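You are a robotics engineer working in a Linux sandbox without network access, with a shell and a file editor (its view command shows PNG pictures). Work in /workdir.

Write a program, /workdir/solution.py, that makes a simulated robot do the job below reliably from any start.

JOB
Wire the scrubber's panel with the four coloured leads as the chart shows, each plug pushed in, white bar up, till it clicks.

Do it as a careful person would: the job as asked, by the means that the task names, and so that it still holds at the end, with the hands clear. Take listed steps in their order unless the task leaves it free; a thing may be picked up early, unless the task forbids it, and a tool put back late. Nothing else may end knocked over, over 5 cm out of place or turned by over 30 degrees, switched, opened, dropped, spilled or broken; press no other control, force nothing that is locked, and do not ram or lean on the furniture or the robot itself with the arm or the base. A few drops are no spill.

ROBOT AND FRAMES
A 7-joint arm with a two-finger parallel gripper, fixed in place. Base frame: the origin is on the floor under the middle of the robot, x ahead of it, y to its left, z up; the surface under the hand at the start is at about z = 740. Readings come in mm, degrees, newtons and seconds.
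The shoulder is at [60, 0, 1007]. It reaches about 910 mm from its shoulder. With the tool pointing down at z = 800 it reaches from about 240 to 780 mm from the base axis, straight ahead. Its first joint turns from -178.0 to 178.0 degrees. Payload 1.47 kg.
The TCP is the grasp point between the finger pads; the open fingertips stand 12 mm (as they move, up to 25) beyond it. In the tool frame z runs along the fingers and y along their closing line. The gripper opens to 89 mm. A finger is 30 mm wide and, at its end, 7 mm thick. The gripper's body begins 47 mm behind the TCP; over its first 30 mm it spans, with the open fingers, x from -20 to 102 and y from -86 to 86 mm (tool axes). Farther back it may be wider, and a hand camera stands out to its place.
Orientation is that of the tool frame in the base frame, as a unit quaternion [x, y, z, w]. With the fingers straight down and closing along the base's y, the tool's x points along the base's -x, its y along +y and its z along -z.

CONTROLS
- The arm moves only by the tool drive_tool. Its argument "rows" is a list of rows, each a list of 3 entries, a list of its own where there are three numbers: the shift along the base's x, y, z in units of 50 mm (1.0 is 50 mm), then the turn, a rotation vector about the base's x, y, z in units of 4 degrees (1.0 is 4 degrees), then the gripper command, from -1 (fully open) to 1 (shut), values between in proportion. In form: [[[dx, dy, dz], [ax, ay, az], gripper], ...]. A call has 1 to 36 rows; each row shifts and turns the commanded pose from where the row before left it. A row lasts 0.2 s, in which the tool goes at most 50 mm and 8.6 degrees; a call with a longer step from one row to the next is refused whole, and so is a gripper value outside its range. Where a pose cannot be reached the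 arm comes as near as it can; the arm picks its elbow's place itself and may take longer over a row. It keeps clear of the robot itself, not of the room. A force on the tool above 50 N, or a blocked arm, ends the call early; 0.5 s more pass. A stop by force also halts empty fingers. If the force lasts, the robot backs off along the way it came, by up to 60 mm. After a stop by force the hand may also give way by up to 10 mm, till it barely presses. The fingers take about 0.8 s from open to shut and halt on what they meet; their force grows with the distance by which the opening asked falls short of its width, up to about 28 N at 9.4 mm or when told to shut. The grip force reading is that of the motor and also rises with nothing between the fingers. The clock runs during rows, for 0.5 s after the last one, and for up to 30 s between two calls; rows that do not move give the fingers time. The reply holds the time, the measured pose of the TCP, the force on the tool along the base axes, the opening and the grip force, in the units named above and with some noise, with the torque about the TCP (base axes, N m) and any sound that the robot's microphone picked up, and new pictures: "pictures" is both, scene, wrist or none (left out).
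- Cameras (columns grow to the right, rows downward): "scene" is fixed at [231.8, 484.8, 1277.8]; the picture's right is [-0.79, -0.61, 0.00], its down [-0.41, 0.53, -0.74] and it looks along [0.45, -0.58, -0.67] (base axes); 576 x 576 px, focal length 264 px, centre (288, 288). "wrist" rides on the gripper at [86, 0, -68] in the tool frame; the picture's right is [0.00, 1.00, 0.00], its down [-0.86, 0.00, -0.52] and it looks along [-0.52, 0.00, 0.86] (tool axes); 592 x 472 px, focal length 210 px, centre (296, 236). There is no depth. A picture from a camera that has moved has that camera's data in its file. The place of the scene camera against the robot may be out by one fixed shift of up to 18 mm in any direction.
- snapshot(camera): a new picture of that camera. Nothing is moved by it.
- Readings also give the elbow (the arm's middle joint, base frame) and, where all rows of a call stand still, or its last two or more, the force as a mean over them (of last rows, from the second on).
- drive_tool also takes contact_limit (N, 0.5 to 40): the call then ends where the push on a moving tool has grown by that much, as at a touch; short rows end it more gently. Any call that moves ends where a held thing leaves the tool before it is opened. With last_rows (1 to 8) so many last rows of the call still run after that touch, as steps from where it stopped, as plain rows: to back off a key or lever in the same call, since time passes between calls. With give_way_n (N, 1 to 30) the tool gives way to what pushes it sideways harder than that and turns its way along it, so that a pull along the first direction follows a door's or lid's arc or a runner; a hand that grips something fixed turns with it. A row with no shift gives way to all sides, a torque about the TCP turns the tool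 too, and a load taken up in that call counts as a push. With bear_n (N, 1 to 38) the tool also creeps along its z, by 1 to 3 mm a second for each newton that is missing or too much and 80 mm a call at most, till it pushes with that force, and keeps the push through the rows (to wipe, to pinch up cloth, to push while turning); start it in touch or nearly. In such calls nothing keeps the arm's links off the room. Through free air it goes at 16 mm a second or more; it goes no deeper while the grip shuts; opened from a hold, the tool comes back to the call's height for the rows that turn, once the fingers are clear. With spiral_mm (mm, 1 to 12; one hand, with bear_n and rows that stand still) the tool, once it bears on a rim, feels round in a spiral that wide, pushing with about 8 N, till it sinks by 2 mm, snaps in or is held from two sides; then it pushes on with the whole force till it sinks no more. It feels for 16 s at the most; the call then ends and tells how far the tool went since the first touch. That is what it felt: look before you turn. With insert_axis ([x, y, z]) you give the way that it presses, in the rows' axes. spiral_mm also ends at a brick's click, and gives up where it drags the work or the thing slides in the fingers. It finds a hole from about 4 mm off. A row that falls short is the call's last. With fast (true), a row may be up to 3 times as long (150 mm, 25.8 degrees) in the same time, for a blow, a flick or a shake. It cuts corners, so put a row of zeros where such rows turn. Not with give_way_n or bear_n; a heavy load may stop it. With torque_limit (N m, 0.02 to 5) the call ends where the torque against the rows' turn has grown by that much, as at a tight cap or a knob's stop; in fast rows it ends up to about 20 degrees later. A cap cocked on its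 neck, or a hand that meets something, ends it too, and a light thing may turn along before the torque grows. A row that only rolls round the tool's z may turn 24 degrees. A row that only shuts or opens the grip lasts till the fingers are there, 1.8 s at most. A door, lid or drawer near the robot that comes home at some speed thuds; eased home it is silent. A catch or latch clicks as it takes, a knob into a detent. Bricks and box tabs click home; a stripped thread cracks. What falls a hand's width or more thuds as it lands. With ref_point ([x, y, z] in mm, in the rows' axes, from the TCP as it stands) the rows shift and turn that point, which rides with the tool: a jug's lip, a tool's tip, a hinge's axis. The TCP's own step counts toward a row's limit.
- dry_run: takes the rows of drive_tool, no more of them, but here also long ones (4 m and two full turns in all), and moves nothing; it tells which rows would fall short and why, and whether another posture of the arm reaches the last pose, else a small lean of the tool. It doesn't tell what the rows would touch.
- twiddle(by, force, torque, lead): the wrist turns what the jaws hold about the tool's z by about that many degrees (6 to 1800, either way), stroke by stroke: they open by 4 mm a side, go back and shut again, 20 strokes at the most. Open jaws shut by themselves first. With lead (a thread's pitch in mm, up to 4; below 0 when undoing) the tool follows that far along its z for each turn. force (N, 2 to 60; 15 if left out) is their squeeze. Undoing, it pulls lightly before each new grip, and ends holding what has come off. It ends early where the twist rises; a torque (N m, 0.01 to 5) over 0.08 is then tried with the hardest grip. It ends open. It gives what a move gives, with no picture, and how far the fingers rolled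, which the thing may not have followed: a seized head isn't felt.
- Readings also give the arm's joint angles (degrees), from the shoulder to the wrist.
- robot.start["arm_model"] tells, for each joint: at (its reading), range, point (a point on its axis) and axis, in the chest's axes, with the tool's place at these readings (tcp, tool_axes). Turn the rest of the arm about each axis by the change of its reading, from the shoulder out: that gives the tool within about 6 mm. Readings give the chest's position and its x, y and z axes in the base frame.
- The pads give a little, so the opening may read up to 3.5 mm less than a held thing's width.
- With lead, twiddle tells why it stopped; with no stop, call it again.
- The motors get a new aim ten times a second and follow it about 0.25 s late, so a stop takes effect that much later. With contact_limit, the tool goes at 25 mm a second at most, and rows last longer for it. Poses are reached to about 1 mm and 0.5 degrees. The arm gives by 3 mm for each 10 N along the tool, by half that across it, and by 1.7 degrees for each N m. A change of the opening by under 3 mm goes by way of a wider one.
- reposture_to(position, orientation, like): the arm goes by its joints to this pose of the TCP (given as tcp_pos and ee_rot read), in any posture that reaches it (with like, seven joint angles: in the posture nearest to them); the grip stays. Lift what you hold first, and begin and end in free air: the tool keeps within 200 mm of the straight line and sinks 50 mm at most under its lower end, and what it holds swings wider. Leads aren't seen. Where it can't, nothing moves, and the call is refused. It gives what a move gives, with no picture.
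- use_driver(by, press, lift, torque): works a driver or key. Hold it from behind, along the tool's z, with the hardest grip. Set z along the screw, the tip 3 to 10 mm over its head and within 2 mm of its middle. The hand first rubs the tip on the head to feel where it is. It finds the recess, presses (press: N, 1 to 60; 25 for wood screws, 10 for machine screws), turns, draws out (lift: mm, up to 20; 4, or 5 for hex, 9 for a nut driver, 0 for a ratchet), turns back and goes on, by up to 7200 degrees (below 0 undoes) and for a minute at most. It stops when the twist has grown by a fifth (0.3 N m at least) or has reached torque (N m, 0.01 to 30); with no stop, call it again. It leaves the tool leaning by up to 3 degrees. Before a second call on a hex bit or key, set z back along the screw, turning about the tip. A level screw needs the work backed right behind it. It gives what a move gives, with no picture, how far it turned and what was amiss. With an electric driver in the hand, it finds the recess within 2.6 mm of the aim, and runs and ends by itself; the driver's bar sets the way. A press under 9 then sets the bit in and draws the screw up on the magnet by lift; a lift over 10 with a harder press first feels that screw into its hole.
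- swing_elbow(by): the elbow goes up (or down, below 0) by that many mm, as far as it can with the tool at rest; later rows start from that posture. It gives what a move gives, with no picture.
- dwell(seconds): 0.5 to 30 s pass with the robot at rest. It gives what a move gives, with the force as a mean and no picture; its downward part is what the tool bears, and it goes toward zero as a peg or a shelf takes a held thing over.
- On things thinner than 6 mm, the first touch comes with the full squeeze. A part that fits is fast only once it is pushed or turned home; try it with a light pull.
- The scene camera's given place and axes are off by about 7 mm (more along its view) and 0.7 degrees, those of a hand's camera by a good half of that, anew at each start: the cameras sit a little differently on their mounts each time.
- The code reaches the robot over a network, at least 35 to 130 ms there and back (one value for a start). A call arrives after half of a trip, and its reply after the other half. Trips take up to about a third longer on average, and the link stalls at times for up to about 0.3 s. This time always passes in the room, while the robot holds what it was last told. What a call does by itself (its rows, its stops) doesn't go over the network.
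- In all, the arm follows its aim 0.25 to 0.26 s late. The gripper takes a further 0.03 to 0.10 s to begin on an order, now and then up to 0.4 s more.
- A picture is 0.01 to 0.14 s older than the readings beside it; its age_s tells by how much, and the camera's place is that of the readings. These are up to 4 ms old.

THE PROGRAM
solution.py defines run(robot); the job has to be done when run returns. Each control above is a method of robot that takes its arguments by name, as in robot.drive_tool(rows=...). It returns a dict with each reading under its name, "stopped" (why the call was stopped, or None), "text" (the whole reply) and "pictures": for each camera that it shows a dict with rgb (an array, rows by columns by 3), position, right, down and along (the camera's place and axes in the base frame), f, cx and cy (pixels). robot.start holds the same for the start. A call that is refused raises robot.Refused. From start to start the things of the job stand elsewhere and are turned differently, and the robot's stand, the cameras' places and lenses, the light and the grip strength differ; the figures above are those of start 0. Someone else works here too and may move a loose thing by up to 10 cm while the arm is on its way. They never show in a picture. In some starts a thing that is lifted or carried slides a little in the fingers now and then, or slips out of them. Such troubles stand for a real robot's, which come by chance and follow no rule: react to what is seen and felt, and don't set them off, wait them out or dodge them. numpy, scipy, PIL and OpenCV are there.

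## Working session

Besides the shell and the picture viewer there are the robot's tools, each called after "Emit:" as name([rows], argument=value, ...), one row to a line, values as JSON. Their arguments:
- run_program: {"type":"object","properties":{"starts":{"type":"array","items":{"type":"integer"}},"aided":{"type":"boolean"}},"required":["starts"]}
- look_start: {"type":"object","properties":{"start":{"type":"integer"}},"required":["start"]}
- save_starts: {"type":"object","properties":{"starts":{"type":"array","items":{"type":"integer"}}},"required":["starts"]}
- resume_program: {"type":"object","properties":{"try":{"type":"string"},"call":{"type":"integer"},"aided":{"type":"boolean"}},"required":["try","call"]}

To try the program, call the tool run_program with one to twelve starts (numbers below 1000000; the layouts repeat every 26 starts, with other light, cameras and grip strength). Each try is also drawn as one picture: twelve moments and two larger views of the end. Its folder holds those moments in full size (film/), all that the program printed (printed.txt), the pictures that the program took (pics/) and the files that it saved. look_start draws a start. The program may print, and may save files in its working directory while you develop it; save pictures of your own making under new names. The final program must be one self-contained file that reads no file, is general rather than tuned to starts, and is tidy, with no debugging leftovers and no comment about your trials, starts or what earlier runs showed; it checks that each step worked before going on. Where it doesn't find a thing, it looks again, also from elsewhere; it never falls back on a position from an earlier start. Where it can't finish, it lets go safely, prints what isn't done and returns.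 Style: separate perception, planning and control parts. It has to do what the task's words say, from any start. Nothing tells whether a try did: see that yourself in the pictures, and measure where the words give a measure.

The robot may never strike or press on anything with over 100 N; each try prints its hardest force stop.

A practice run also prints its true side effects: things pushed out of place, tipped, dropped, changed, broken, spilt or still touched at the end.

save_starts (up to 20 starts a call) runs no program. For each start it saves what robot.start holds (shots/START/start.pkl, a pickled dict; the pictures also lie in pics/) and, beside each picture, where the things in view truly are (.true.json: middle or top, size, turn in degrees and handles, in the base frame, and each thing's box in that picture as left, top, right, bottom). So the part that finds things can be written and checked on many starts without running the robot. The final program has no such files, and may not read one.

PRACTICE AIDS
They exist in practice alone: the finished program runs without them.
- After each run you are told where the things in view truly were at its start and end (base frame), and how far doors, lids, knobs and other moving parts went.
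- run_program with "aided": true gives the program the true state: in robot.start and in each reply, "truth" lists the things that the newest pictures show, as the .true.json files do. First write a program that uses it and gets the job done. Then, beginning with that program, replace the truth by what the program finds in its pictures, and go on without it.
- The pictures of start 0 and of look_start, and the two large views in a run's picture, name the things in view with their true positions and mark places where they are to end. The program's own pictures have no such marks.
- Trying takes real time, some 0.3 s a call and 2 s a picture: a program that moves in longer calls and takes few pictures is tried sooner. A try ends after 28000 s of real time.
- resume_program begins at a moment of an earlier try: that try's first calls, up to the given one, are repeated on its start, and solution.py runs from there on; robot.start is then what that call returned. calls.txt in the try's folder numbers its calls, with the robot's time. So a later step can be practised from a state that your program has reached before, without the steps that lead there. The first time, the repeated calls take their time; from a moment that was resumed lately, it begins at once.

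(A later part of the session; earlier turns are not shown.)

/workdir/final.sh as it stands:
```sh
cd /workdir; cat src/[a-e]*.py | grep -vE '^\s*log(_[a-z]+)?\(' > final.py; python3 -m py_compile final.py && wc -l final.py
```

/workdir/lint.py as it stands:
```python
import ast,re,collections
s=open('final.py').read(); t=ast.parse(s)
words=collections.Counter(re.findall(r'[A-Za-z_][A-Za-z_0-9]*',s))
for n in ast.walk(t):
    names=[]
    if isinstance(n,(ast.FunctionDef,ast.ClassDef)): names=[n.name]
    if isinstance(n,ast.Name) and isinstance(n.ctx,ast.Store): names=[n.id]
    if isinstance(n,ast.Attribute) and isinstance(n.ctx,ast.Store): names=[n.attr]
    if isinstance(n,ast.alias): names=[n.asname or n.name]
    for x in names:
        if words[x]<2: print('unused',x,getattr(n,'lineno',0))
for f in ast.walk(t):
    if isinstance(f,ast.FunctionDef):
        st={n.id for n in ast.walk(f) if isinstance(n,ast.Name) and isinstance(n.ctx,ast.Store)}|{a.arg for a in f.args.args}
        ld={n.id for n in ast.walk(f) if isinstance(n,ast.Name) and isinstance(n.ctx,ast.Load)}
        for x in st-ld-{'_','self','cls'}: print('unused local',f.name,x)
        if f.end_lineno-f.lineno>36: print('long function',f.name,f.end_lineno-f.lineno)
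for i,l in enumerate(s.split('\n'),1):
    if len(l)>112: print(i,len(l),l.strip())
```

```bash
cd /workdir && cat src/e_control.py
```

```text
# ======================================================================================
# Control
# ======================================================================================

class Setback(Exception):
    """A step did not work out; the job goes on from a fresh look."""


class Arm:
    """Moves the hand between poses given in the panel's frame, and takes pictures."""

    def __init__(self, robot):
        self.robot, self.reply = robot, robot.start
        self.frame, self.mount = np.eye(4), np.eye(4)
        self.table_colour = None
        self.grip = -1.0
        self.snaps = self.pops = 0

    @property
    def hand(self):
        tool = np.eye(4)
        tool[:3, :3] = Rotation.from_quat(self.reply["ee_rot"]).as_matrix()
        tool[:3, 3] = self.reply["tcp_pos"]
        return inverse(self.frame) @ tool @ TOOL_IN_HAND

    @property
    def gap(self):
        return self.reply["finger_gap"]

    @property
    def side(self):
        return 1 if self.reply["joint angles"][6] > 0 else -1

    @property
    def contorted(self):
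        """Whether the first joint is near its stop or the wrist has flipped over."""
        joints = self.reply["joint angles"]
        return abs(joints[0]) > 125 or joints[5] < 0

    def _call(self, control, **arguments):
        try:
            return control(**arguments)
        except self.robot.Refused as refusal:
            raise Setback(f"a call was refused: {refusal}") from refusal

    def _act(self, control, **arguments):
        self.reply = self._call(control, **arguments)
        heard = str(self.reply.get("heard", ""))
        self.snaps += heard.count("snap")
        self.pops += heard.count("pop")
        log_reply(self.reply)

    def _rows(self, waypoints, stride, turn):
        rows, here = [], self.frame @ self.hand
        for waypoint in waypoints:
            there = self.frame @ waypoint
            shift = there[:3, 3] - here[:3, 3]
            spin = Rotation.from_matrix(there[:3, :3] @ here[:3, :3].T).as_rotvec(degrees=True)
            count = int(np.ceil(max(np.linalg.norm(shift) / stride, np.linalg.norm(spin) / turn) - 1e-3))
            if count:
                rows += [[(shift / count / 50).tolist(), (spin / count / 4).tolist(), self.grip]] * count
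                here = there
        return rows

    def _still(self, count):
        return [[[0, 0, 0], [0, 0, 0], self.grip]] * count

    def _drive(self, rows, **options):
        """Runs rows; returns whether they ran to their end."""
        for first in range(0, len(rows), 36):
            self._act(self.robot.drive_tool, rows=rows[first:first + 36], **options)
            if self.reply["stopped"]:
                return False
        return True

    def can_follow(self, *waypoints):
        rows = self._rows(waypoints, 4000, 60) + self._still(1)
        return "short" not in self._call(self.robot.dry_run, rows=rows)["text"]

    def move(self, *waypoints, stride=36.0, **guard):
        """Goes along a way on which nothing should resist."""
        if not self._drive(self._rows(waypoints, stride, 7.0) + self._still(1), **guard):
            raise Setback(f"the arm was stopped: {self.reply['stopped']}")
        if distance(self.hand, waypoints[-1]) > 12:
            raise Setback("the arm fell short")

    def settle(self, target, tolerance, tries=4):
        """Goes to a pose nearby and takes out what is left of the error."""
        for _ in range(tries):
            error = inverse(target) @ self.hand
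            turn = np.degrees(Rotation.from_matrix(error[:3, :3]).magnitude())
            if np.abs(error[:3, 3]).max() < tolerance and turn < 1.5 * tolerance:
                return
            self.move(target, stride=6.0)

    def feel(self, *waypoints, force, stride):
        """Goes slowly along a way until something resists with this force."""
        self._drive(self._rows(waypoints, stride, 2.0) + self._still(1), contact_limit=force)

    def search_and_push(self, force):
        """Feels for an opening with what is held, and pushes it in along the panel's x."""
        self._drive(self._still(4), bear_n=force, spiral_mm=5, insert_axis=self.frame[:3, 0].tolist())

    def open(self, gap, wait=True):
        self.grip = float(np.clip(1 - 2 * gap / FULL_GAP, -1, 1))
        if wait:
            self._drive(self._still(2))

    def wind_wrist(self, side, bearing):
        """Goes to the plain posture at this bearing (base frame), high up, with the wrist on this side."""
        for radius, shoulder, elbow in ((460, 10, 103), (530, 20, 88), (410, -15, 125)):
            place = pose([SHOULDER[0], 0, TABLE_Z + 260], bearing) @ pose([radius, 0, 0])
            self._drive(self._rows([inverse(self.frame) @ place @ pose(yaw=35 * self.side)], 36.0, 7.0))
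            tool = place @ pose(yaw=35 * side) @ TOOL_IN_HAND
            try:
                return self._act(self.robot.reposture_to, position=tool[:3, 3].tolist(),
                                 orientation=Rotation.from_matrix(tool[:3, :3]).as_quat().tolist(),
                                 like=[bearing, shoulder, 0, elbow, 0, 180 - shoulder - elbow, 145 * side])
            except Setback as setback:
                print("The arm kept its posture:", setback)
        raise Setback("the arm found no way to its plain posture")

    def view_of(self, picture):
        view = View(picture, self.gap)
        view.camera = inverse(self.frame) @ view.reported @ self.mount
        if self.table_colour is not None:
            view.sort_colours(self.table_colour)
        return view

    def look(self):
        self._drive(self._still(1), pictures="wrist")
        log_view(self)
        return self.view_of(self.reply["pictures"]["wrist"])


class Job:
    """Finds the panel, reads the chart, and then looks, plans and acts until all plugs are in."""

    MOST_STEPS = 60
    LIGHT = 4.0         # N: a touch
    GUARD = 7.0         # N: less than it takes to pull a plug out
    PUSH = 20.0         # N: enough to push a plug home
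    # The least and the most that the shut fingers' opening may read, for each kind of step.
    GAPS = {"insert": (20, 22.8), "press": (20, 24), "lay": (15, 28), "drag": (0.5, 32), "haul": (0.5, 12)}

    def __init__(self, robot):
        self.robot, self.arm = robot, Arm(robot)
        self.wiring = None
        self.views = []
        self.table = Table({}, [], {})
        self.home = set()       # the sockets whose plugs clicked, or were felt to be home
        self.tried = []

    @property
    def reach(self):
        return Reach(self.arm.frame, self.arm.side)

    @property
    def planner(self):
        return Planner(self.reach, self.table, self.wiring, self.tried)

    def travel(self, hand, side, *onward):
        """Goes over the panel's height to a pose from which the arm can go on to the others."""
        arm = self.arm

        def route():
            return [self.reach.overhead(arm.hand, arm.side), self.reach.overhead(hand, side), hand]

        if side != arm.side or arm.contorted or not arm.can_follow(*route(), *onward):
            log("   wind wrist", side, "was", arm.side, joints(arm))
            arm.move(route()[0])
            arm.wind_wrist(side, self.reach.bearing(hand[:3, 3]) + heading(arm.frame))
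            if not arm.can_follow(*route(), *onward):
                raise Setback("out of reach")
        arm.move(*route())

    # ---- Looking ----

    def look_from(self, viewpoints):
        """Pictures from those of the camera's places (x, y, z, yaw, pitch) that the arm gets to."""
        views = []
        self.arm.open(FULL_GAP, wait=False)
        for *camera, yaw, pitch in viewpoints:
            hand = self.reach.viewpoint(np.array(camera, float), yaw, pitch)
            try:
                if hand is not None:
                    self.travel(hand, self.arm.side)
                    views.append(self.arm.look())
            except Setback as setback:
                print("No picture from there:", setback)
        return views

    def find_panel(self):
        """Seeks the panel from where the hand is and, failing that, from all around."""
        arm = self.arm
        first = arm.look()
        arm.wind_wrist(arm.side, 0)
        if self.measure_panel(first):
            return
        for bearing in (0, 40, -40, 80, -80):
            arm.wind_wrist(arm.side, bearing)
            lookout = pose([SHOULDER[0], 0, TABLE_Z + 320], bearing) @ pose([380, 0, 0], pitch=12)
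            arm.move(inverse(arm.frame) @ lookout)
            if self.measure_panel(arm.look()):
                return
        raise Setback("the panel was not found")

    def measure_panel(self, view):
        """If the view shows the panel, looks at it closely and takes it for the frame of all poses."""
        arm, side = self.arm, self.arm.side
        rough, score = search_panel(view)
        log("panel rough", rough[:3, 3], heading(rough), score)
        if score < 0.35:
            return False
        arm.frame = rough
        views = self.look_from([(-190, 0, 250, 0, 12)])
        rough, score = search_panel(views[0]) if views else (rough, 0)
        log("panel rough", rough[:3, 3], heading(rough), score)
        if score < 0.45:
            return False
        arm.frame = rough
        views += self.look_from([(-130, 150 * side, 215, -10 * side, 0),
                                 (-170, -170 * side, 210, 45 * side, 10),
                                 (-200, 0, 170, 10 * side, 35)])
        fit = calibrate(views, rough)
        log_fit(fit)
        if fit.agreement < 0.7 or len(views) < 3:
            return False
        arm.frame, arm.mount = fit.panel, fit.mount
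        for view in views:
            view.camera = fit.camera(view)
        arm.table_colour = table_colour(views)
        return True

    def find_wiring(self):
        for viewpoint in ((-70, 0, 320, 0, 42), (-130, 80, 300, 0, 48), (-130, -80, 300, 0, 48),
                          (-40, 0, 300, 0, 55), (-100, 0, 360, 0, 35)):
            for view in self.look_from([viewpoint]):
                self.wiring = read_chart(view)
                log("wiring", self.wiring)
            if self.wiring:
                return
        raise Setback("the chart could not be read")

    def survey(self, effort):
        """Looks along the panel and notes all plugs and cables.

        After the sound of a plug coming out, no plug counts as home until it has been pressed again.
        """
        popped, self.arm.pops = self.arm.pops, 0
        if popped:
            self.home = set()
        viewpoints = survey_viewpoints(self.table, effort, not self.views, popped)
        if abs(self.arm.hand[1, 3] - viewpoints[0][1]) > abs(self.arm.hand[1, 3] - viewpoints[-1][1]):
            viewpoints.reverse()
        views = self.look_from(viewpoints)
        if len(views) < 2:
            raise Setback("the table could not be looked over")
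        self.views, self.table = views, read_table(views, self.wiring, self.table)
        self.home &= {socket for socket in self.table.seated if not self.in_doubt(socket)}
        log_table(self)

    def in_doubt(self, socket):
        """Whether this plug is seen to be short of home, or is due to be pressed.

        Cables tug at the plugs while the work goes on. So when all are in, each is pressed once,
        and once more if it is then a little out of line with the rest.
        """
        offsets = {other: (plug.pose - socket_pose(other))[:3, 3] for other, plug in self.table.seated.items()}
        x, y, z = offsets[socket] - np.median(list(offsets.values()), axis=0)
        due = 2 if np.linalg.norm([min(x, 0), y, 0.6 * z]) > 0.9 else 1
        return offsets[socket][0] < -4 or (len(offsets) == len(SOCKET_Y) and self.planner.presses(socket) < due)

    # ---- Handling ----

    def aim(self, step):
        """Takes a close look at the plug; returns the step's grasp, set right by what that shows."""
        grasp, old = step.grasp, step.grasp.plug
        others = [plug.pose for plug in self.table.loose if plug is not old and plug.colour == old.colour]
        patch = Patch(self.arm.look().without(bulk_of(others)), old.colour, old.place)
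        alone, cost = refine_plug([patch], old.pose, [15, 15, 0, 0, 0, 30])
        match = match_of([patch], cost)
        log("   close", describe(Plug(old.colour, alone, match)))
        least, farthest = (0.2, 9) if step.kind == "drag" else (0.45, 5)
        if match < least or distance(alone, old.pose) > farthest:
            raise Setback("the plug is no longer where it was")
        earlier = patches_of(self.views, old.colour, old.place, others=others)[:2]
        new = fit_plug([patch] + earlier, old.colour, alone)
        change = footprint(new.pose) @ inverse(footprint(old.pose))
        return replace(grasp, plug=replace(old, pose=change @ old.pose), hand=change @ grasp.hand)

    def come_down(self, step):
        """Brings the open fingers down to the step's grasp; returns that, set right by sight."""
        arm, grasp = self.arm, step.grasp
        arm.open(grasp.gap, wait=False)
        rise = [0, 0, 43 if grasp.hand[2, 3] < 50 else 20]
        self.travel(shifted(backed_off(grasp.hand), rise), step.side, grasp.hand, *step.path, *step.further)
        if grasp.part != "cable" and step.kind != "press":
            grasp = self.aim(step)
        arm.settle(shifted(backed_off(grasp.hand), rise), 1.0, tries=2)
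        arm.feel(backed_off(grasp.hand), grasp.hand, force=self.GUARD, stride=5)
        if grasp.part == "body" and arm.reply["stopped"] and 3 < distance(arm.hand, grasp.hand) < 10:
            # The fingers are astride the plug already; drawn in, they get past a neighbour.
            log("   narrowing", (arm.hand[:3, 3] - grasp.hand[:3, 3]).round(1))
            arm.open(grasp.plug.width + 3)
            arm.feel(grasp.hand, force=self.GUARD, stride=2)
        log("   down", (arm.hand[:3, 3] - grasp.hand[:3, 3]).round(1))
        if distance(arm.hand, grasp.hand) > 5:
            raise Setback("something is under the fingers")
        if not arm.reply["stopped"]:
            arm.settle(grasp.hand, 1.2, tries=1)
        return grasp

    def take_hold(self, step):
        """Comes down on the step's grasp and shuts the fingers; returns the grasp as it came out."""
        arm, grasp = self.arm, self.come_down(step)
        if not arm.can_follow(*step.path, *step.further):
            raise Setback("the arm could not go on from the grasp")
        arm.open(0)
        grasp = replace(grasp, hand=arm.hand)
        log("   gap", arm.gap, arm.reply["grip_force"], "held", grasp.held[:3, 3].round(1), joints(arm))
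        thinnest, thickest = self.GAPS[step.kind]
        if not thinnest <= arm.gap <= thickest:
            raise Setback(f"the fingers did not close squarely on the plug's {grasp.part} alone")
        return grasp

    def carry(self, grasp, path):
        """Follows a path with what is held. If a cable snags, takes the plug back."""
        arm = self.arm
        try:
            arm.move(*path, stride=20, contact_limit=self.GUARD)
        except Setback:
            if arm.gap > 1:
                far = np.linalg.norm((arm.hand - grasp.hand)[:2, 3]) > 30 and (arm.hand - grasp.hand)[2, 3] > 15
                back = grasp.carrying(arm.hand @ grasp.held, grasp.hand @ grasp.held)[1:-1] if far else []
                arm.move(*back, shifted(grasp.hand, [0, 0, 6]), stride=20, contact_limit=1.3 * self.GUARD)
                arm.feel(shifted(grasp.hand, [0, 0, 1.5]), force=self.LIGHT, stride=5)
            raise

    def set_down(self, grasp, path):
        self.carry(grasp, path[:-1])
        self.arm.feel(path[-1], force=self.LIGHT, stride=5)

    def push_home(self, held, socket):
        """Pushes a plug whose nose touches its socket; returns whether it clicked.

        One that jams askew on its way in is turned about its nose onto the socket's axis and pushed again.
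        """
        arm, snaps = self.arm, self.arm.snaps
        for _ in range(2):
            arm.search_and_push(self.PUSH)
            plug = arm.hand @ held
            x, y, z = (socket_pose(socket) - plug)[:3, 3]
            log("   pushed", -np.array([x, y, z]).round(1), "snap", arm.snaps - snaps, joints(arm))
            if arm.snaps > snaps or x > 8.5:
                break
            nose = pose(plug[:3, 3] + [PLUG_TIP, y, z])
            yaw, pitch = np.clip(np.degrees(np.arctan2([-y, -z], PLUG_TIP)) + [0, NOSE_UP / 2], -12, 12)
            arm.feel(nose @ pose(yaw=yaw, pitch=pitch) @ inverse(nose) @ arm.hand, force=self.GUARD, stride=0.8)
            log("   squared", ((arm.hand @ held)[:3, 3] - socket_pose(socket)[:3, 3]).round(1), round(yaw), round(pitch))
        return arm.snaps > snaps

    def push_in(self, grasp, socket):
        """Lines the plug up with its socket by sight and pushes it in till it clicks, in a few tries."""
        arm, held = self.arm, grasp.held
        around = Surroundings(self.table, grasp.plug)
        for _ in range(3):
            held = measure_held(arm.look(), grasp.plug.colour, arm.hand, held)
            if held is None:
                raise Setback("the plug is no longer in the fingers")
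            entered = shifted(socket_pose(socket), [-4, 0, 0]) @ inverse(held)
            if around.collides(entered, 22.0) or self.reach.slack(entered, arm.side) < -3:
                raise Setback("the plug has slid too far in the fingers")
            start = shifted(before_socket(socket), [4, 0, 0]) @ inverse(held)
            arm.settle(start, 0.8, tries=2)
            log("   at", ((arm.hand @ held)[:3, 3] - socket_pose(socket)[:3, 3]).round(1), "held", held[:3, 3].round(1))
            arm.feel(shifted(arm.hand, [23, 0, 0]), force=self.LIGHT, stride=1.5)
            touched = (arm.hand @ held)[0, 3]
            log("   touched", ((arm.hand @ held)[:3, 3] - socket_pose(socket)[:3, 3]).round(1))
            if self.push_home(held, socket):
                return
            arm.move(shifted(arm.hand, [start[0, 3] - 4 - arm.hand[0, 3], 0, 0]), stride=5)
            held = held_by_touch(held, entered, -PLUG_TIP - touched)
        raise Setback("the plug would not go in")

    def insert(self, step):
        """Carries a plug to its socket and pushes it in; if that fails, lays it down near by."""
        arm, grasp = self.arm, self.take_hold(step)
        self.carry(grasp, grasp.carrying(grasp.hand @ grasp.held, before_socket(step.socket)))
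        try:
            self.push_in(grasp, step.socket)
        except Setback:
            if arm.gap > 10:
                path = self.planner.putting_down(replace(grasp, plug=step.grasp.plug), arm.hand @ grasp.held)
                self.set_down(grasp, path)
                self.note_moved(step.grasp.plug, arm.hand @ grasp.held)
            raise
        self.table.loose.remove(step.grasp.plug)
        self.note_home(step)

    def rearrange(self, step):
        grasp = self.take_hold(step)
        self.set_down(grasp, step.path)
        self.note_moved(step.grasp.plug, self.arm.hand @ grasp.held)

    def note_home(self, step):
        self.table.seated[step.socket] = replace(step.grasp.plug, pose=socket_pose(step.socket))
        self.home.add(step.socket)

    def note_moved(self, plug, place):
        self.table.loose = [replace(plug, pose=place) if other is plug else other for other in self.table.loose]

    def press(self, step):
        """Takes a plug that is in its socket again, pushes it, and feels whether it is home."""
        arm, grasp = self.arm, self.take_hold(step)
        home = socket_pose(step.socket) @ inverse(grasp.held)
        arm.feel(shifted(arm.hand, [(home - arm.hand)[0, 3] + 13, 0, 0]), force=self.PUSH, stride=0.8)
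        log("   pressed by", (arm.hand - grasp.hand)[:3, 3].round(1), "to", (arm.hand @ grasp.held - socket_pose(step.socket))[:3, 3].round(1), joints(arm))
        if (home - arm.hand)[0, 3] > 4 and not self.push_home(grasp.held, step.socket):
            raise Setback("the plug is not home")
        self.note_home(step)

    def let_go(self):
        """Opens the fingers a little and takes the hand up."""
        arm = self.arm
        if arm.grip > 0.99:
            arm.open(arm.gap + 9)
        clear = shifted(arm.hand, 22 * arm.hand[:3, 2] - [2, 0, 0])
        up = shifted(clear, [-8, 0, max(0, SAFE_Z - 50 - clear[2, 3])])
        with contextlib.suppress(Setback):      # a move may end just where the plug leaves the fingers
            return arm.move(clear, up, stride=20)
        arm.move(up, stride=20)

    def attempt(self, step):
        """Does a step and leaves the hand empty and up, whatever happens."""
        log_step(step, self.arm)
        self.tried.append(step)
        try:
            {"insert": self.insert, "press": self.press}.get(step.kind, self.rearrange)(step)
            if step.kind == "insert":
                self.tried = [old for old in self.tried[:-1] if old.kind != "press"]
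        except Setback as setback:
            print(f"Setback with a {step.grasp.plug.colour} plug: {setback}")
        finally:
            self.let_go()

    def work(self, effort):
        """Does what the last look calls for; returns whether there was anything to be done.

        Plugs that stick in their sockets but may have come loose are pressed home first.
        """
        missing = len(SOCKET_Y) - len(self.table.seated) - len(self.table.loose)
        doubtful = sorted(set(self.table.seated) - self.home, reverse=bool(self.arm.hand[1, 3] < 0))
        steps = [step for step in map(self.planner.pressing, doubtful) if step]
        if not steps and (effort or not missing):
            steps = [step for step in [self.planner.next_step()] if step]
        for step in steps:
            self.attempt(step)
        return bool(steps)

    def wire(self):
        effort = 0
        for _ in range(self.MOST_STEPS):
            try:
                self.survey(effort)
                if len(self.home) == len(SOCKET_Y):
                    return
                lost = len(self.table.seated) + len(self.table.loose) < len(SOCKET_Y)
                effort = int(lost) if self.work(effort) else effort + 1
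            except (Setback, ValueError) as setback:
                print("Setback:", setback)
                effort += 1
            if effort > 5:
                return

    def run(self):
        try:
            self.find_panel()
            self.find_wiring()
            self.wire()
        except Setback as setback:
            print("Cannot go on:", setback)
        for socket, name in enumerate(SOCKET_NAMES):
            if socket not in self.table.seated:
                print(f"Not done: there is no plug in socket {name}.")
            elif socket not in self.home:
                print(f"Not done: the plug in socket {name} may not be home.")
        if len(self.home) == len(SOCKET_Y):
            print("All eight plugs are home.")


def run(robot):
    Job(robot).run()
```

```bash
cd /workdir && grep -nE "STEP|Setback|step |survey" runs/036_start158/log.txt | cut -c1-190 | head -80
```

```text
22:STEP insert green body -> 7 side 1 gap 36.0 cost 0.0/0.5 hand [-89. -85.  26.] [-32.   0.   0.] to [ -39. -290.   57.] t 47.9
51:STEP insert red body -> 3 side 1 gap 36.0 cost 2.9/2.9 hand [-85. -47.  32.] [53.  0.  0.] to [-40.  25.  61.] t 138.8
77:STEP insert yellow body -> 2 side 1 gap 31.0 cost 3.2/3.2 hand [ -63. -246.   31.] [-29.   0.   0.] to [-40.  75.  62.] t 205.0
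102:STEP insert yellow body -> 6 side -1 gap 36.0 cost 0.8/2.7 hand [ -90. -184.   28.] [-50.  -8.  -0.] to [ -43. -190.   58.] t 291.6
125:STEP insert blue body -> 4 side -1 gap 36.0 cost 0.0/6.9 hand [-77. 266.  26.] [16.  0.  0.] to [-39. -25.  57.] t 355.3
148:STEP drag green cable -> None side 1 gap 22.0 cost 7.6/17.8 hand [-169. -125.   25.] [71.  0.  0.] to [-155. -199.   26.] t 414.9
163:STEP insert blue body -> 1 side 1 gap 36.0 cost 0.8/2.1 hand [-122.  219.   28.] [64. -8.  0.] to [-43. 190.  58.] t 464.5
188:STEP drag green cable -> None side 1 gap 22.0 cost 6.0/16.5 hand [-191. -157.   25.] [63.  0.  0.] to [-145. -216.   26.] t 530.9
205:STEP drag green cable -> None side 1 gap 22.0 cost 6.0/16.7 hand [-194. -190.   25.] [61.  0.  0.] to [-125. -220.   26.] t 576.8
223:STEP drag green body -> None side -1 gap 36.0 cost 4.0/16.0 hand [-112.  -85.   31.] [-129.    0.    0.] to [ -77. -114.   32.] t 624.9
238:STEP insert green body -> 5 side 1 gap 36.0 cost 2.9/3.4 hand [ -93. -111.   31.] [47.  0.  0.] to [-40. -75.  61.] t 686.5
258:STEP drag red cable -> None side 1 gap 22.0 cost 5.0/24.6 hand [-175.  -43.   25.] [76.  0.  0.] to [-224. -185.   26.] t 739.1
262:Setback with a red plug: the arm was stopped: stopped in row 10: the force on the tool changed by as much as was asked; the commanded pose now lies on the row's line, as far along as the
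272:STEP drag red cable -> None side 1 gap 22.0 cost 3.1/17.5 hand [-179.  -26.   25.] [69.  0.  0.] to [-207. -173.   26.] t 787.1
287:STEP drag red body -> None side 1 gap 36.0 cost 0.0/15.2 hand [-237. -148.   26.] [122.   0.   0.] to [-213. -186.   27.] t 832.7
301:STEP drag red body -> None side 1 gap 36.0 cost 0.0/16.0 hand [-223. -169.   26.] [129.   0.   0.] to [-211. -243.   28.] t 874.9
317:STEP lay red body -> None side 1 gap 36.0 cost 0.0/16.5 hand [-227. -152.   26.] [117.   0.   0.] to [-75. 229.  28.] t 928.3
320:Setback with a red plug: the arm could not go on from the grasp
332:STEP lay red body -> None side -1 gap 36.0 cost 0.0/18.3 hand [-232. -142.   26.] [-63.   0.   0.] to [-125.  233.   28.] t 974.1
345:STEP drag red cable -> None side -1 gap 22.0 cost 3.0/21.0 hand [-161.  173.   25.] [-13.   0.   0.] to [-182.  245.   26.] t 1039.8
354:STEP insert red body -> 0 side -1 gap 36.0 cost 0.0/0.0 hand [-105.  120.   26.] [-41.   0.   0.] to [-39. 290.  57.] t 1072.0
359:Setback with a red plug: the arm was stopped: stopped in row 12: the force on the tool changed by as much as was asked; the commanded pose now lies on the row's line, as far along as the
367:STEP insert red body -> 0 side -1 gap 36.0 cost 0.8/4.8 hand [-109.  120.   29.] [-41.  -8.  -0.] to [-43. 290.  58.] t 1117.3
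386:STEP press green body -> 7 side 1 gap 33.0 cost 0.0/0.5 hand [ -22. -290.   57.] [0. 0. 0.] to [ -21. -290.   57.] t 1169.6
392:STEP press yellow body -> 6 side 1 gap 33.0 cost 0.0/0.5 hand [ -22. -190.   57.] [0. 0. 0.] to [ -21. -190.   57.] t 1199.0
397:STEP press green body -> 5 side -1 gap 33.0 cost 0.0/0.0 hand [-22. -75.  57.] [0. 0. 0.] to [-21. -75.  57.] t 1212.7
403:STEP press blue body -> 4 side -1 gap 33.0 cost 0.0/0.0 hand [-23. -25.  57.] [0. 0. 0.] to [-21. -25.  57.] t 1236.0
408:STEP press red body -> 3 side -1 gap 33.0 cost 0.0/0.0 hand [-24.  25.  57.] [0. 0. 0.] to [-21.  25.  57.] t 1250.0
413:STEP press yellow body -> 2 side -1 gap 33.0 cost 0.0/0.0 hand [-22.  75.  57.] [0. 0. 0.] to [-21.  75.  57.] t 1263.5
418:STEP press blue body -> 1 side -1 gap 33.0 cost 0.9/0.9 hand [-23. 190.  57.] [0. 0. 0.] to [-21. 190.  57.] t 1276.2
423:STEP press red body -> 0 side -1 gap 33.0 cost 0.0/0.0 hand [-22. 290.  57.] [0. 0. 0.] to [-21. 290.  57.] t 1289.6
```

```bash
cd /workdir && cat src/z_dev.py | head -80; cat top.py | head -30; cat cache.py
```

```text
# DEV
import pickle as _pickle
_views = []


_print = print


def _file(*items):
    with open("log.txt", "a") as f:
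        _print(*items, file=f)


def print(*items):
    _file(*items)
    _print(*items)


def describe(plug):
    return "%s %s yaw %.1f pitch %.1f roll %.1f match %.2f" % (
        plug.colour, plug.place.round(1), heading(plug.pose), plug.pitch, plug.roll, plug.match)


def log(*items):
    _file(*items)


_n = [0]


def log_reply(reply):
    if reply.get("heard") or reply["stopped"]:
        _file("      t", reply["time_s"], "LIMIT" if "out of reach" in reply["text"] else "", "heard", reply.get("heard"), "stop", str(reply["stopped"])[:90], reply["contact_force"])


def log_view(arm):
    _views.append((arm.reply["pictures"]["wrist"]["position"], arm.gap, arm.reply["time_s"]))


def log_fit(fit):
    _file("panel", fit.panel[:3, 3].round(2), round(heading(fit.panel), 2), "mount", fit.mount[:3, 3].round(2),
          Rotation.from_matrix(fit.mount[:3, :3]).as_rotvec(degrees=True).round(2), "agreement", round(fit.agreement, 2))


_surveys = []


def log_table(job):
    n = len(_views)
    _file("SURVEY", len(_surveys), "views", n - len(job.views), "to", n - 1, "t", job.arm.reply["time_s"], "seated", sorted(job.table.seated), "home", sorted(job.home))
    for plug in job.table.loose:
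        _file("   plug", describe(plug))
    _surveys.append(dict(first=n - len(job.views), last=n - 1, side=job.arm.side, failures=[(f.kind, f.grasp.part, f.grasp.plug.pose.copy(), f.grasp.hand.copy()) for f in job.tried],
                         loose=[(p.colour, p.pose.copy(), p.match) for p in job.table.loose],
                         seated={s: (p.colour, p.pose.copy(), p.match) for s, p in job.table.seated.items()}))
    _pickle.dump(dict(views=_views, surveys=_surveys, frame=job.arm.frame, mount=job.arm.mount, tc=job.arm.table_colour, wiring=job.wiring), open("dev.pkl", "wb"))


def log_step(step, arm):
    g = step.grasp
    _file("STEP", step.kind, g.plug.colour, g.part, "->", step.socket, "side", step.side, "gap", g.gap, "cost %.1f/%.1f" % (g.cost, step.cost),
          "hand", g.hand[:3, 3].round(), Rotation.from_matrix(g.hand[:3, :3]).as_euler("ZYX", degrees=True).round(),
          "to", step.path and step.path[-1][:3, 3].round(), "t", arm.reply["time_s"])


def joints(arm):
    return np.round(arm.reply["joint angles"]).astype(int).tolist()
# top.py run k... : draws cached lead maps from above
import sys,cv2
from clasp import *
from mont import mont
run=sys.argv[1]; ks=list(map(int,sys.argv[2:])); ims=[]
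BGR=dict(red=(40,40,230),blue=(230,120,30),yellow=(0,210,230),green=(40,170,40))
for k,(C,s,T) in enumerate(tables(run)):
    if k not in ks: continue
    xs=np.arange(30,-330,-1.0); ys=np.arange(400,-400,-1.0)
    P=np.stack([*np.meshgrid(xs,ys,indexing='ij'),np.zeros((len(xs),len(ys)))],-1).reshape(-1,3)
    H=np.array([T.leads[c].at(P) for c in COLOURS]); im=np.full((len(P),3),235,np.uint8)
    for i,c in enumerate(COLOURS):
        m=(H.argmax(0)==i)&(H[i]>0); im[m]=(np.array(BGR[c])[None]*np.clip(0.65+H[i][m,None]/60,0,1.1)).clip(0,255)
    im=im.reshape(len(xs),len(ys),3).copy()
    px=lambda p:(int(400-p[1]),int(30-p[0]))
    for p in T.loose+list(T.seated.values()):
        cv2.polylines(im,[np.array([px(q) for q in transform(p.pose,np.array([[-12,-11,0],[12,-11,0],[22,0,0],[12,11,0],[-12,11,0.]]))])],True,(0,0,0),1)
    for j,y in enumerate(SOCKET_Y): cv2.putText(im,str(j),px((12,y+5)),0,0.5,BGR[C['wiring'][j]],2)
    cv2.putText(im,f'{run} {k}',(5,350),0,0.6,(0,0,0),1); ims.append(im)
mont(ims,2,'v/a.png')
# cache tables of recorded surveys
import glob,pickle,sys,os
from off import *
for d in sorted(glob.glob('runs/0*_start*')):
    run=d[5:]
    if len(sys.argv)>3 and run.split("start")[1] not in sys.argv[3:]: continue
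    if int(run[:3])<int(sys.argv[1]) or int(run[:3])>int(sys.argv[2]) or not os.path.exists(d+'/dev.pkl') or os.path.exists(f'cache/{run}.pkl'): continue
    try: D,view=load(run)
    except Exception as e: continue
    if len(D['surveys'])<8: continue
    out=[]
    for k,s in enumerate(D['surveys']):
        S,T=table(D,view,k,False)
        out.append(dict(leads={c:np.round(m.heights*4).astype(np.uint8) for c,m in T.leads.items()},s=s))
    import gzip
    pickle.dump(dict(frame=D['frame'],wiring=D['wiring'],tables=out),gzip.open(f'cache/{run}.pkl','wb'))
    print(run,len(out),flush=True)
```

```bash
cd /workdir && sh final.sh && cp final.py solution.py && grep -nE "log|DEV|pickle|open\(\"" solution.py | head; python3 lint.py; cp final.py final_v10.py
```

```text
1986 final.py
237:    shade = np.log(cv2.GaussianBlur(view.grey, (0, 0), 0.8) + 15)
long function regrets 40
long function draw 37
```

Emit:
run_program(starts=[182,184,188,189,190,191,192,195,197,198,199,203])

```text
start 182: the program ran to its end; ended at 723 s after 400 calls; force stops 0; side effects: none; picture: runs/037_start182/film.png
truly, at the start (base frame, mm): red lead middle [372.0, 116.0, 743.0]; red plug middle [494.0, 84.0, 748.0], turned 145.0 degrees; red plug middle [429.0, 3.0, 748.0], turned 146.0 degrees; blue lead middle [369.0, 279.0, 743.0]; blue plug middle [489.0, 316.0, 748.0], turned 173.0 degrees; blue plug middle [477.0, 213.0, 748.0], turned 178.0 degrees; yellow lead middle [413.0, -197.0, 743.0]; yellow plug middle [524.0, -138.0, 748.0], turned -179.0 degrees; yellow plug middle [531.0, -241.0, 748.0], turned 180.0 degrees; green lead middle [347.0, -126.0, 745.0]; green plug middle [464.0, -76.0, 748.0], turned -66.0 degrees; green plug middle [460.0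, -185.0, 748.0], turned 177.0 degrees
truly, at the end (base frame, mm): red lead middle [467.0, 106.0, 763.0]; red plug middle [562.0, 240.0, 780.0], turned -43.0 degrees; red plug middle [562.0, -25.0, 780.0], turned -81.0 degrees; blue lead middle [458.0, 32.0, 760.0]; blue plug middle [562.0, 140.0, 780.0], turned 129.0 degrees; blue plug middle [562.0, -75.0, 780.0], turned -63.0 degrees; yellow lead middle [466.0, -107.0, 766.0]; yellow plug middle [562.0, 25.0, 780.0], turned 96.0 degrees; yellow plug middle [562.0, -240.0, 781.0], turned 169.0 degrees; green lead middle [458.0, -232.0, 759.0]; green plug middle [562.0, -125.0, 780.0], turned -10.0 degrees; green plug middle [562.0, -340.0, 780.0], turned 96.0 degrees
All eight plugs are home.

start 184: the program ran to its end; ended at 981 s after 524 calls; force stops 0; side effects: none; picture: runs/037_start184/film.png
truly, at the start (base frame, mm): red lead middle [314.0, 355.0, 743.0]; red plug middle [314.0, 482.0, 748.0], turned -112.0 degrees; red plug middle [409.0, 439.0, 748.0], turned -114.0 degrees; blue lead middle [171.0, 505.0, 743.0]; blue plug middle [182.0, 631.0, 748.0], turned -119.0 degrees; blue plug middle [273.0, 580.0, 748.0], turned -115.0 degrees; yellow lead middle [550.0, 144.0, 743.0]; yellow plug middle [648.0, 225.0, 748.0], turned -170.0 degrees; yellow plug middle [675.0, 124.0, 748.0], turned -166.0 degrees; green lead middle [393.0, 348.0, 745.0]; green plug middle [495.0, 422.0, 748.0], turned -128.0 degrees; green plug middle [515.0, 320.0, 748.0], turned -30.0 degrees
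truly, at the end (base frame, mm): red lead middle [383.0, 476.0, 771.0]; red plug middle [299.0, 637.0, 780.0], turned -110.0 degrees; red plug middle [486.0, 450.0, 780.0], turned 135.0 degrees; blue lead middle [373.0, 417.0, 759.0]; blue plug middle [369.0, 567.0, 780.0], turned 19.0 degrees; blue plug middle [521.0, 415.0, 780.0], turned 15.0 degrees; yellow lead middle [479.0, 324.0, 759.0]; yellow plug middle [450.0, 486.0, 780.0], turned 95.0 degrees; yellow plug middle [638.0, 298.0, 780.0], turned 71.0 degrees; green lead middle [553.0, 296.0, 769.0]; green plug middle [556.0, 380.0, 780.0], turned -39.0 degrees; green plug middle [708.0, 228.0, 780.0], turned -70.0 degrees
All eight plugs are home.

start 188: the program ran to its end; ended at 737 s after 410 calls; force stops 0; side effects: none; picture: runs/037_start188/film.png
truly, at the start (base frame, mm): red lead middle [401.0, 298.0, 743.0]; red plug middle [444.0, 416.0, 748.0], turned -131.0 degrees; red plug middle [518.0, 344.0, 748.0], turned -130.0 degrees; blue lead middle [268.0, 512.0, 743.0]; blue plug middle [358.0, 600.0, 748.0], turned -160.0 degrees; blue plug middle [394.0, 503.0, 748.0], turned -155.0 degrees; yellow lead middle [525.0, 36.0, 743.0]; yellow plug middle [595.0, 141.0, 748.0], turned 177.0 degrees; yellow plug middle [650.0, 53.0, 748.0], turned -124.0 degrees; green lead middle [532.0, 137.0, 751.0]; green plug middle [541.0, 263.0, 748.0], turned 67.0 degrees; green plug middle [629.0, 207.0, 748.0], turned -123.0 degrees
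truly, at the end (base frame, mm): red lead middle [431.0, 370.0, 763.0]; red plug middle [405.0, 532.0, 780.0], turned 33.0 degrees; red plug middle [592.0, 344.0, 780.0], turned 13.0 degrees; blue lead middle [478.0, 311.0, 758.0]; blue plug middle [475.0, 461.0, 779.0], turned 30.0 degrees; blue plug middle [627.0, 309.0, 780.0], turned 0.0 degrees; yellow lead middle [583.0, 218.0, 762.0]; yellow plug middle [557.0, 379.0, 780.0], turned 34.0 degrees; yellow plug middle [744.0, 192.0, 780.0], turned 22.0 degrees; green lead middle [670.0, 122.0, 767.0]; green plug middle [663.0, 273.0, 780.0], turned 37.0 degrees; green plug middle [815.0, 121.0, 780.0], turned 24.0 degrees
Setback with a red plug: something is under the fingers
All eight plugs are home.

start 189: the program ran to its end; ended at 696 s after 382 calls; force stops 0; side effects: none; picture: runs/037_start189/film.png
truly, at the start (base frame, mm): red lead middle [410.0, 233.0, 743.0]; red plug middle [405.0, 359.0, 748.0], turned -108.0 degrees; red plug middle [501.0, 320.0, 748.0], turned -108.0 degrees; blue lead middle [307.0, 347.0, 743.0]; blue plug middle [291.0, 472.0, 748.0], turned -107.0 degrees; blue plug middle [391.0, 442.0, 748.0], turned -102.0 degrees; yellow lead middle [628.0, 10.0, 743.0]; yellow plug middle [699.0, 115.0, 748.0], turned -153.0 degrees; yellow plug middle [753.0, 26.0, 748.0], turned -149.0 degrees; green lead middle [522.0, 120.0, 743.0]; green plug middle [551.0, 242.0, 748.0], turned -126.0 degrees; green plug middle [633.0, 179.0, 748.0], turned -130.0 degrees
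truly, at the end (base frame, mm): red lead middle [397.0, 336.0, 759.0]; red plug middle [369.0, 496.0, 780.0], turned 39.0 degrees; red plug middle [556.0, 309.0, 780.0], turned 48.0 degrees; blue lead middle [442.0, 277.0, 759.0]; blue plug middle [440.0, 426.0, 780.0], turned 81.0 degrees; blue plug middle [592.0, 274.0, 780.0], turned 67.0 degrees; yellow lead middle [557.0, 176.0, 763.0]; yellow plug middle [521.0, 344.0, 780.0], turned 92.0 degrees; green lead middle [618.0, 118.0, 762.0]; green plug middle [627.0, 238.0, 780.0], turned 78.0 degrees; green plug middle [779.0, 86.0, 780.0], turned 67.0 degrees
All eight plugs are home.

start 190: the program ran to its end; ended at 867 s after 456 calls; force stops 0; side effects: none; picture: runs/037_start190/film.png
truly, at the start (base frame, mm): red lead middle [293.0, 408.0, 743.0]; red plug middle [393.0, 485.0, 748.0], turned -167.0 degrees; red plug middle [417.0, 384.0, 748.0], turned -177.0 degrees; blue lead middle [184.0, 366.0, 743.0]; blue plug middle [239.0, 480.0, 748.0], turned -141.0 degrees; blue plug middle [306.0, 400.0, 749.0], turned -140.0 degrees; yellow lead middle [573.0, 10.0, 743.0]; yellow plug middle [585.0, 136.0, 748.0], turned -135.0 degrees; yellow plug middle [676.0, 84.0, 748.0], turned -107.0 degrees; green lead middle [484.0, 257.0, 743.0]; green plug middle [592.0, 322.0, 748.0], turned -172.0 degrees; green plug middle [604.0, 219.0, 748.0], turned -176.0 degrees
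truly, at the end (base frame, mm): red lead middle [362.0, 442.0, 761.0]; red plug middle [334.0, 602.0, 780.0], turned 148.0 degrees; red plug middle [521.0, 415.0, 780.0], turned 162.0 degrees; blue lead middle [407.0, 382.0, 760.0]; blue plug middle [405.0, 532.0, 780.0], turned -107.0 degrees; blue plug middle [556.0, 380.0, 780.0], turned 172.0 degrees; yellow lead middle [513.0, 290.0, 759.0]; yellow plug middle [486.0, 450.0, 780.0], turned 115.0 degrees; green plug middle [592.0, 344.0, 780.0], turned -63.0 degrees
Setback with a red plug: the plug has slid too far in the fingers
All eight plugs are home.

start 191: the program ran to its end; ended at 793 s after 415 calls; force stops 0; side effects: none; picture: runs/037_start191/film.png
truly, at the start (base frame, mm): red lead middle [269.0, 294.0, 743.0]; red plug middle [318.0, 411.0, 748.0], turned -133.0 degrees; red plug middle [389.0, 335.0, 748.0], turned -132.0 degrees; blue lead middle [152.0, 499.0, 743.0]; blue plug middle [216.0, 608.0, 748.0], turned -144.0 degrees; blue plug middle [276.0, 523.0, 748.0], turned -140.0 degrees; yellow lead middle [585.0, 61.0, 743.0]; yellow plug middle [640.0, 175.0, 748.0], turned -145.0 degrees; yellow plug middle [707.0, 94.0, 748.0], turned -142.0 degrees; green lead middle [415.0, 260.0, 743.0]; green plug middle [460.0, 377.0, 748.0], turned -134.0 degrees; green plug middle [533.0, 303.0, 748.0], turned -138.0 degrees
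truly, at the end (base frame, mm): red lead middle [326.0, 406.0, 763.0]; red plug middle [298.0, 567.0, 780.0], turned 76.0 degrees; red plug middle [486.0, 380.0, 780.0], turned 102.0 degrees; blue lead middle [373.0, 346.0, 760.0]; blue plug middle [369.0, 496.0, 780.0], turned 23.0 degrees; blue plug middle [521.0, 344.0, 780.0], turned 98.0 degrees; yellow lead middle [476.0, 254.0, 763.0]; yellow plug middle [451.0, 415.0, 780.0], turned 88.0 degrees; yellow plug middle [638.0, 228.0, 780.0], turned 104.0 degrees; green lead middle [559.0, 160.0, 759.0]; green plug middle [557.0, 309.0, 780.0], turned 102.0 degrees; green plug middle [709.0, 157.0, 780.0], turned 123.0 degrees
All eight plugs are home.

start 192: the program ran to its end; ended at 878 s after 457 calls; force stops 0; side effects: none; picture: runs/037_start192/film.png
truly, at the start (base frame, mm): red lead middle [362.0, 253.0, 743.0]; red plug middle [399.0, 374.0, 748.0], turned -126.0 degrees; red plug middle [477.0, 305.0, 748.0], turned -123.0 degrees; blue lead middle [234.0, 302.0, 744.0]; blue plug middle [318.0, 396.0, 748.0], turned -152.0 degrees; blue plug middle [361.0, 302.0, 748.0], turned -156.0 degrees; yellow lead middle [548.0, -26.0, 743.0]; yellow plug middle [619.0, 79.0, 748.0], turned -161.0 degrees; yellow plug middle [673.0, -10.0, 748.0], turned -140.0 degrees; green lead middle [544.0, 126.0, 743.0]; green plug middle [602.0, 238.0, 748.0], turned -140.0 degrees; green plug middle [667.0, 156.0, 748.0], turned -144.0 degrees
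truly, at the end (base frame, mm): red lead middle [361.0, 370.0, 763.0]; red plug middle [334.0, 532.0, 780.0], turned 119.0 degrees; red plug middle [521.0, 344.0, 780.0], turned 75.0 degrees; blue lead middle [408.0, 311.0, 759.0]; blue plug middle [405.0, 461.0, 780.0], turned 103.0 degrees; blue plug middle [556.0, 309.0, 780.0], turned 52.0 degrees; yellow lead middle [512.0, 219.0, 762.0]; yellow plug middle [486.0, 380.0, 780.0], turned 114.0 degrees; yellow plug middle [673.0, 192.0, 780.0], turned 109.0 degrees; green lead middle [594.0, 125.0, 760.0]; green plug middle [592.0, 274.0, 780.0], turned 94.0 degrees; green plug middle [744.0, 122.0, 780.0], turned 116.0 degrees
Setback with a blue plug: the arm was stopped: stopped in row 17: the force on the tool changed by as much as was asked; the commanded pose now lies on the row's line, as far along as the tool got
All eight plugs are home.

start 195: the program ran to its end; ended at 1065 s after 547 calls; force stops 0; side effects: none; picture: runs/037_start195/film.png
truly, at the start (base frame, mm): red lead middle [411.0, 180.0, 745.0]; red plug middle [433.0, 302.0, 748.0], turned -93.0 degrees; red plug middle [521.0, 246.0, 748.0], turned 66.0 degrees; blue lead middle [201.0, 336.0, 743.0]; blue plug middle [175.0, 460.0, 748.0], turned -101.0 degrees; blue plug middle [277.0, 437.0, 748.0], turned -98.0 degrees; yellow lead middle [691.0, 29.0, 743.0]; yellow plug middle [677.0, 155.0, 748.0], turned -113.0 degrees; yellow plug middle [776.0, 122.0, 748.0], turned -126.0 degrees; green lead middle [422.0, 175.0, 743.0]; green plug middle [494.0, 299.0, 748.0], turned 81.0 degrees; green plug middle [545.0, 166.0, 748.0], turned -161.0 degrees
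truly, at the end (base frame, mm): red lead middle [334.0, 401.0, 762.0]; red plug middle [298.0, 567.0, 780.0], turned 68.0 degrees; red plug middle [486.0, 380.0, 780.0], turned 11.0 degrees; blue lead middle [363.0, 364.0, 763.0]; blue plug middle [369.0, 496.0, 780.0], turned 17.0 degrees; blue plug middle [521.0, 344.0, 780.0], turned 44.0 degrees; yellow lead middle [476.0, 254.0, 763.0]; yellow plug middle [451.0, 415.0, 780.0], turned 21.0 degrees; yellow plug middle [638.0, 228.0, 780.0], turned 114.0 degrees; green lead middle [559.0, 160.0, 759.0]; green plug middle [557.0, 309.0, 780.0], turned 61.0 degrees; green plug middle [709.0, 157.0, 780.0], turned 82.0 degrees
Setback with a blue plug: the plug has slid too far in the fingers
Setback with a green plug: the plug has slid too far in the fingers
All eight plugs are home.

start 197: the program ran to its end; ended at 847 s after 443 calls; force stops 0; side effects: none; picture: runs/037_start197/film.png
truly, at the start (base frame, mm): red lead middle [371.0, 353.0, 743.0]; red plug middle [421.0, 469.0, 748.0], turned -134.0 degrees; red plug middle [491.0, 392.0, 748.0], turned -133.0 degrees; blue lead middle [179.0, 575.0, 743.0]; blue plug middle [275.0, 657.0, 748.0], turned -164.0 degrees; blue plug middle [304.0, 557.0, 748.0], turned -159.0 degrees; yellow lead middle [602.0, 33.0, 743.0]; yellow plug middle [657.0, 136.0, 748.0], turned -147.0 degrees; yellow plug middle [715.0, 87.0, 748.0], turned -141.0 degrees; green lead middle [555.0, 188.0, 743.0]; green plug middle [547.0, 313.0, 748.0], turned -107.0 degrees; green plug middle [644.0, 278.0, 748.0], turned -117.0 degrees
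truly, at the end (base frame, mm): red lead middle [362.0, 440.0, 763.0]; red plug middle [334.0, 602.0, 780.0], turned 33.0 degrees; red plug middle [521.0, 415.0, 780.0], turned 3.0 degrees; blue lead middle [407.0, 382.0, 760.0]; blue plug middle [405.0, 532.0, 780.0], turned -28.0 degrees; blue plug middle [557.0, 380.0, 780.0], turned 16.0 degrees; yellow lead middle [512.0, 290.0, 760.0]; yellow plug middle [486.0, 450.0, 780.0], turned -17.0 degrees; yellow plug middle [673.0, 263.0, 780.0], turned -15.0 degrees; green lead middle [594.0, 195.0, 759.0]; green plug middle [592.0, 344.0, 780.0], turned -15.0 degrees; green plug middle [744.0, 192.0, 780.0], turned -28.0 degrees
All eight plugs are home.

start 198: the program ran to its end; ended at 752 s after 371 calls; force stops 0; side effects: none; picture: runs/037_start198/film.png
truly, at the start (base frame, mm): red lead middle [275.0, 291.0, 743.0]; red plug middle [345.0, 396.0, 748.0], turned -145.0 degrees; red plug middle [400.0, 308.0, 748.0], turned -143.0 degrees; blue lead middle [200.0, 420.0, 743.0]; blue plug middle [256.0, 533.0, 748.0], turned -141.0 degrees; blue plug middle [322.0, 452.0, 748.0], turned -136.0 degrees; yellow lead middle [524.0, 84.0, 743.0]; yellow plug middle [610.0, 177.0, 748.0], turned -162.0 degrees; yellow plug middle [651.0, 81.0, 748.0], turned -158.0 degrees; green lead middle [424.0, 240.0, 743.0]; green plug middle [524.0, 317.0, 748.0], turned 13.0 degrees; green plug middle [547.0, 216.0, 748.0], turned 13.0 degrees
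truly, at the end (base frame, mm): red lead middle [327.0, 405.0, 763.0]; red plug middle [299.0, 567.0, 780.0], turned 124.0 degrees; red plug middle [486.0, 380.0, 780.0], turned 79.0 degrees; blue lead middle [373.0, 346.0, 760.0]; blue plug middle [369.0, 496.0, 780.0], turned -121.0 degrees; blue plug middle [521.0, 344.0, 780.0], turned -8.0 degrees; yellow lead middle [477.0, 253.0, 763.0]; yellow plug middle [450.0, 415.0, 780.0], turned 129.0 degrees; yellow plug middle [638.0, 228.0, 780.0], turned 162.0 degrees; green lead middle [559.0, 160.0, 759.0]; green plug middle [556.0, 309.0, 780.0], turned 125.0 degrees; green plug middle [708.0, 157.0, 780.0], turned 114.0 degrees
All eight plugs are home.

start 199: the program ran to its end; ended at 848 s after 449 calls; force stops 0; side effects: none; picture: runs/037_start199/film.png
truly, at the start (base frame, mm): red lead middle [373.0, 214.0, 743.0]; red plug middle [376.0, 340.0, 748.0], turned -112.0 degrees; red plug middle [470.0, 295.0, 748.0], turned -111.0 degrees; blue lead middle [246.0, 306.0, 743.0]; blue plug middle [240.0, 432.0, 748.0], turned -111.0 degrees; blue plug middle [337.0, 394.0, 748.0], turned -107.0 degrees; yellow lead middle [559.0, 64.0, 743.0]; yellow plug middle [668.0, 125.0, 748.0], turned -175.0 degrees; yellow plug middle [679.0, 22.0, 748.0], turned -149.0 degrees; green lead middle [484.0, 101.0, 745.0]; green plug middle [519.0, 223.0, 748.0], turned -91.0 degrees; green plug middle [597.0, 155.0, 748.0], turned -131.0 degrees
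truly, at the end (base frame, mm): red lead middle [362.0, 370.0, 763.0]; red plug middle [334.0, 532.0, 780.0], turned 0.0 degrees; red plug middle [521.0, 344.0, 780.0], turned 114.0 degrees; blue lead middle [407.0, 312.0, 759.0]; blue plug middle [405.0, 461.0, 780.0], turned 49.0 degrees; blue plug middle [556.0, 309.0, 780.0], turned 114.0 degrees; yellow lead middle [512.0, 218.0, 765.0]; yellow plug middle [486.0, 380.0, 780.0], turned 95.0 degrees; yellow plug middle [673.0, 192.0, 780.0], turned 125.0 degrees; green lead middle [594.0, 125.0, 759.0]; green plug middle [592.0, 274.0, 780.0], turned 118.0 degrees; green plug middle [744.0, 122.0, 780.0], turned 123.0 degrees
Setback with a green plug: the plug has slid too far in the fingers
All eight plugs are home.

start 203: the program ran to its end; ended at 828 s after 438 calls; force stops 0; side effects: none; picture: runs/037_start203/film.png
truly, at the start (base frame, mm): red lead middle [390.0, 220.0, 743.0]; red plug middle [466.0, 321.0, 748.0], turned -148.0 degrees; red plug middle [516.0, 230.0, 748.0], turned -147.0 degrees; blue lead middle [314.0, 354.0, 743.0]; blue plug middle [351.0, 475.0, 748.0], turned -131.0 degrees; blue plug middle [429.0, 407.0, 748.0], turned -126.0 degrees; yellow lead middle [844.0, -92.0, 743.0]; yellow plug middle [808.0, 29.0, 748.0], turned -103.0 degrees; yellow plug middle [911.0, 15.0, 748.0], turned -99.0 degrees; green lead middle [544.0, 110.0, 743.0]; green plug middle [590.0, 228.0, 748.0], turned -134.0 degrees; green plug middle [663.0, 153.0, 748.0], turned -138.0 degrees
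truly, at the end (base frame, mm): red lead middle [433.0, 301.0, 759.0]; red plug middle [404.0, 461.0, 780.0], turned 78.0 degrees; red plug middle [592.0, 274.0, 780.0], turned 66.0 degrees; blue lead middle [478.0, 241.0, 759.0]; blue plug middle [475.0, 390.0, 780.0], turned 40.0 degrees; blue plug middle [627.0, 238.0, 780.0], turned 16.0 degrees; yellow lead middle [593.0, 141.0, 764.0]; yellow plug middle [557.0, 309.0, 780.0], turned -17.0 degrees; yellow plug middle [744.0, 121.0, 780.0], turned -171.0 degrees; green lead middle [653.0, 83.0, 763.0]; green plug middle [663.0, 203.0, 780.0], turned 126.0 degrees; green plug middle [815.0, 51.0, 780.0], turned -116.0 degrees
Setback with a yellow plug: the plug has slid too far in the fingers
All eight plugs are home.
```

```bash
cd /workdir && ls runs/037_start190 runs/037_start190/pics | tail -22; cat mont.py; cat runs/037_start190/printed.txt; tail -3 runs/037_start190/calls.txt | cut -c1-200
```

```text
383_wrist.json
383_wrist.png
391_wrist.json
391_wrist.png
394_wrist.json
394_wrist.png
397_wrist.json
397_wrist.png
401_wrist.json
401_wrist.png
404_wrist.json
404_wrist.png
489_wrist.json
489_wrist.png
492_wrist.json
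492_wrist.png
495_wrist.json
495_wrist.png
498_wrist.json
498_wrist.png
501_wrist.json
501_wrist.png
import sys,cv2,numpy as np
def mont(ims,cols,out):
    h=max(i.shape[0] for i in ims); w=max(i.shape[1] for i in ims)
    rows=(len(ims)+cols-1)//cols
    M=np.zeros((rows*h,cols*w,3),np.uint8)
    for k,i in enumerate(ims):
        if i.ndim==2: i=cv2.cvtColor(i,cv2.COLOR_GRAY2BGR)
        M[k//cols*h:k//cols*h+i.shape[0],k%cols*w:k%cols*w+i.shape[1]]=i
    cv2.imwrite(out,M)
Setback with a red plug: the plug has slid too far in the fingers
All eight plugs are home.
454 864.4 s dry_run
455 866.4 s drive_tool
456 867.1 s drive_tool
```

```bash
cd /workdir && cat runs/037_start190/pics/501_wrist.json | head -30; ls runs/037_start190; ls runs/037_start190/film
```

```text
{"position": [186.7, 457.8, 981.2], "right": [-0.777, 0.6295, 0.0012], "down": [0.5386, 0.6637, 0.5191], "along": [0.326, 0.404, -0.8547], "f": 210.1, "cx": 296.0, "cy": 236.0, "age_s": 0.033}calls.txt
film
film.png
pics
printed.txt
solution.py
00_0s.png
01_26s.png
02_67s.png
03_106s.png
04_148s.png
05_200s.png
06_266s.png
07_330s.png
08_431s.png
09_582s.png
10_721s.png
11_867s.png
```

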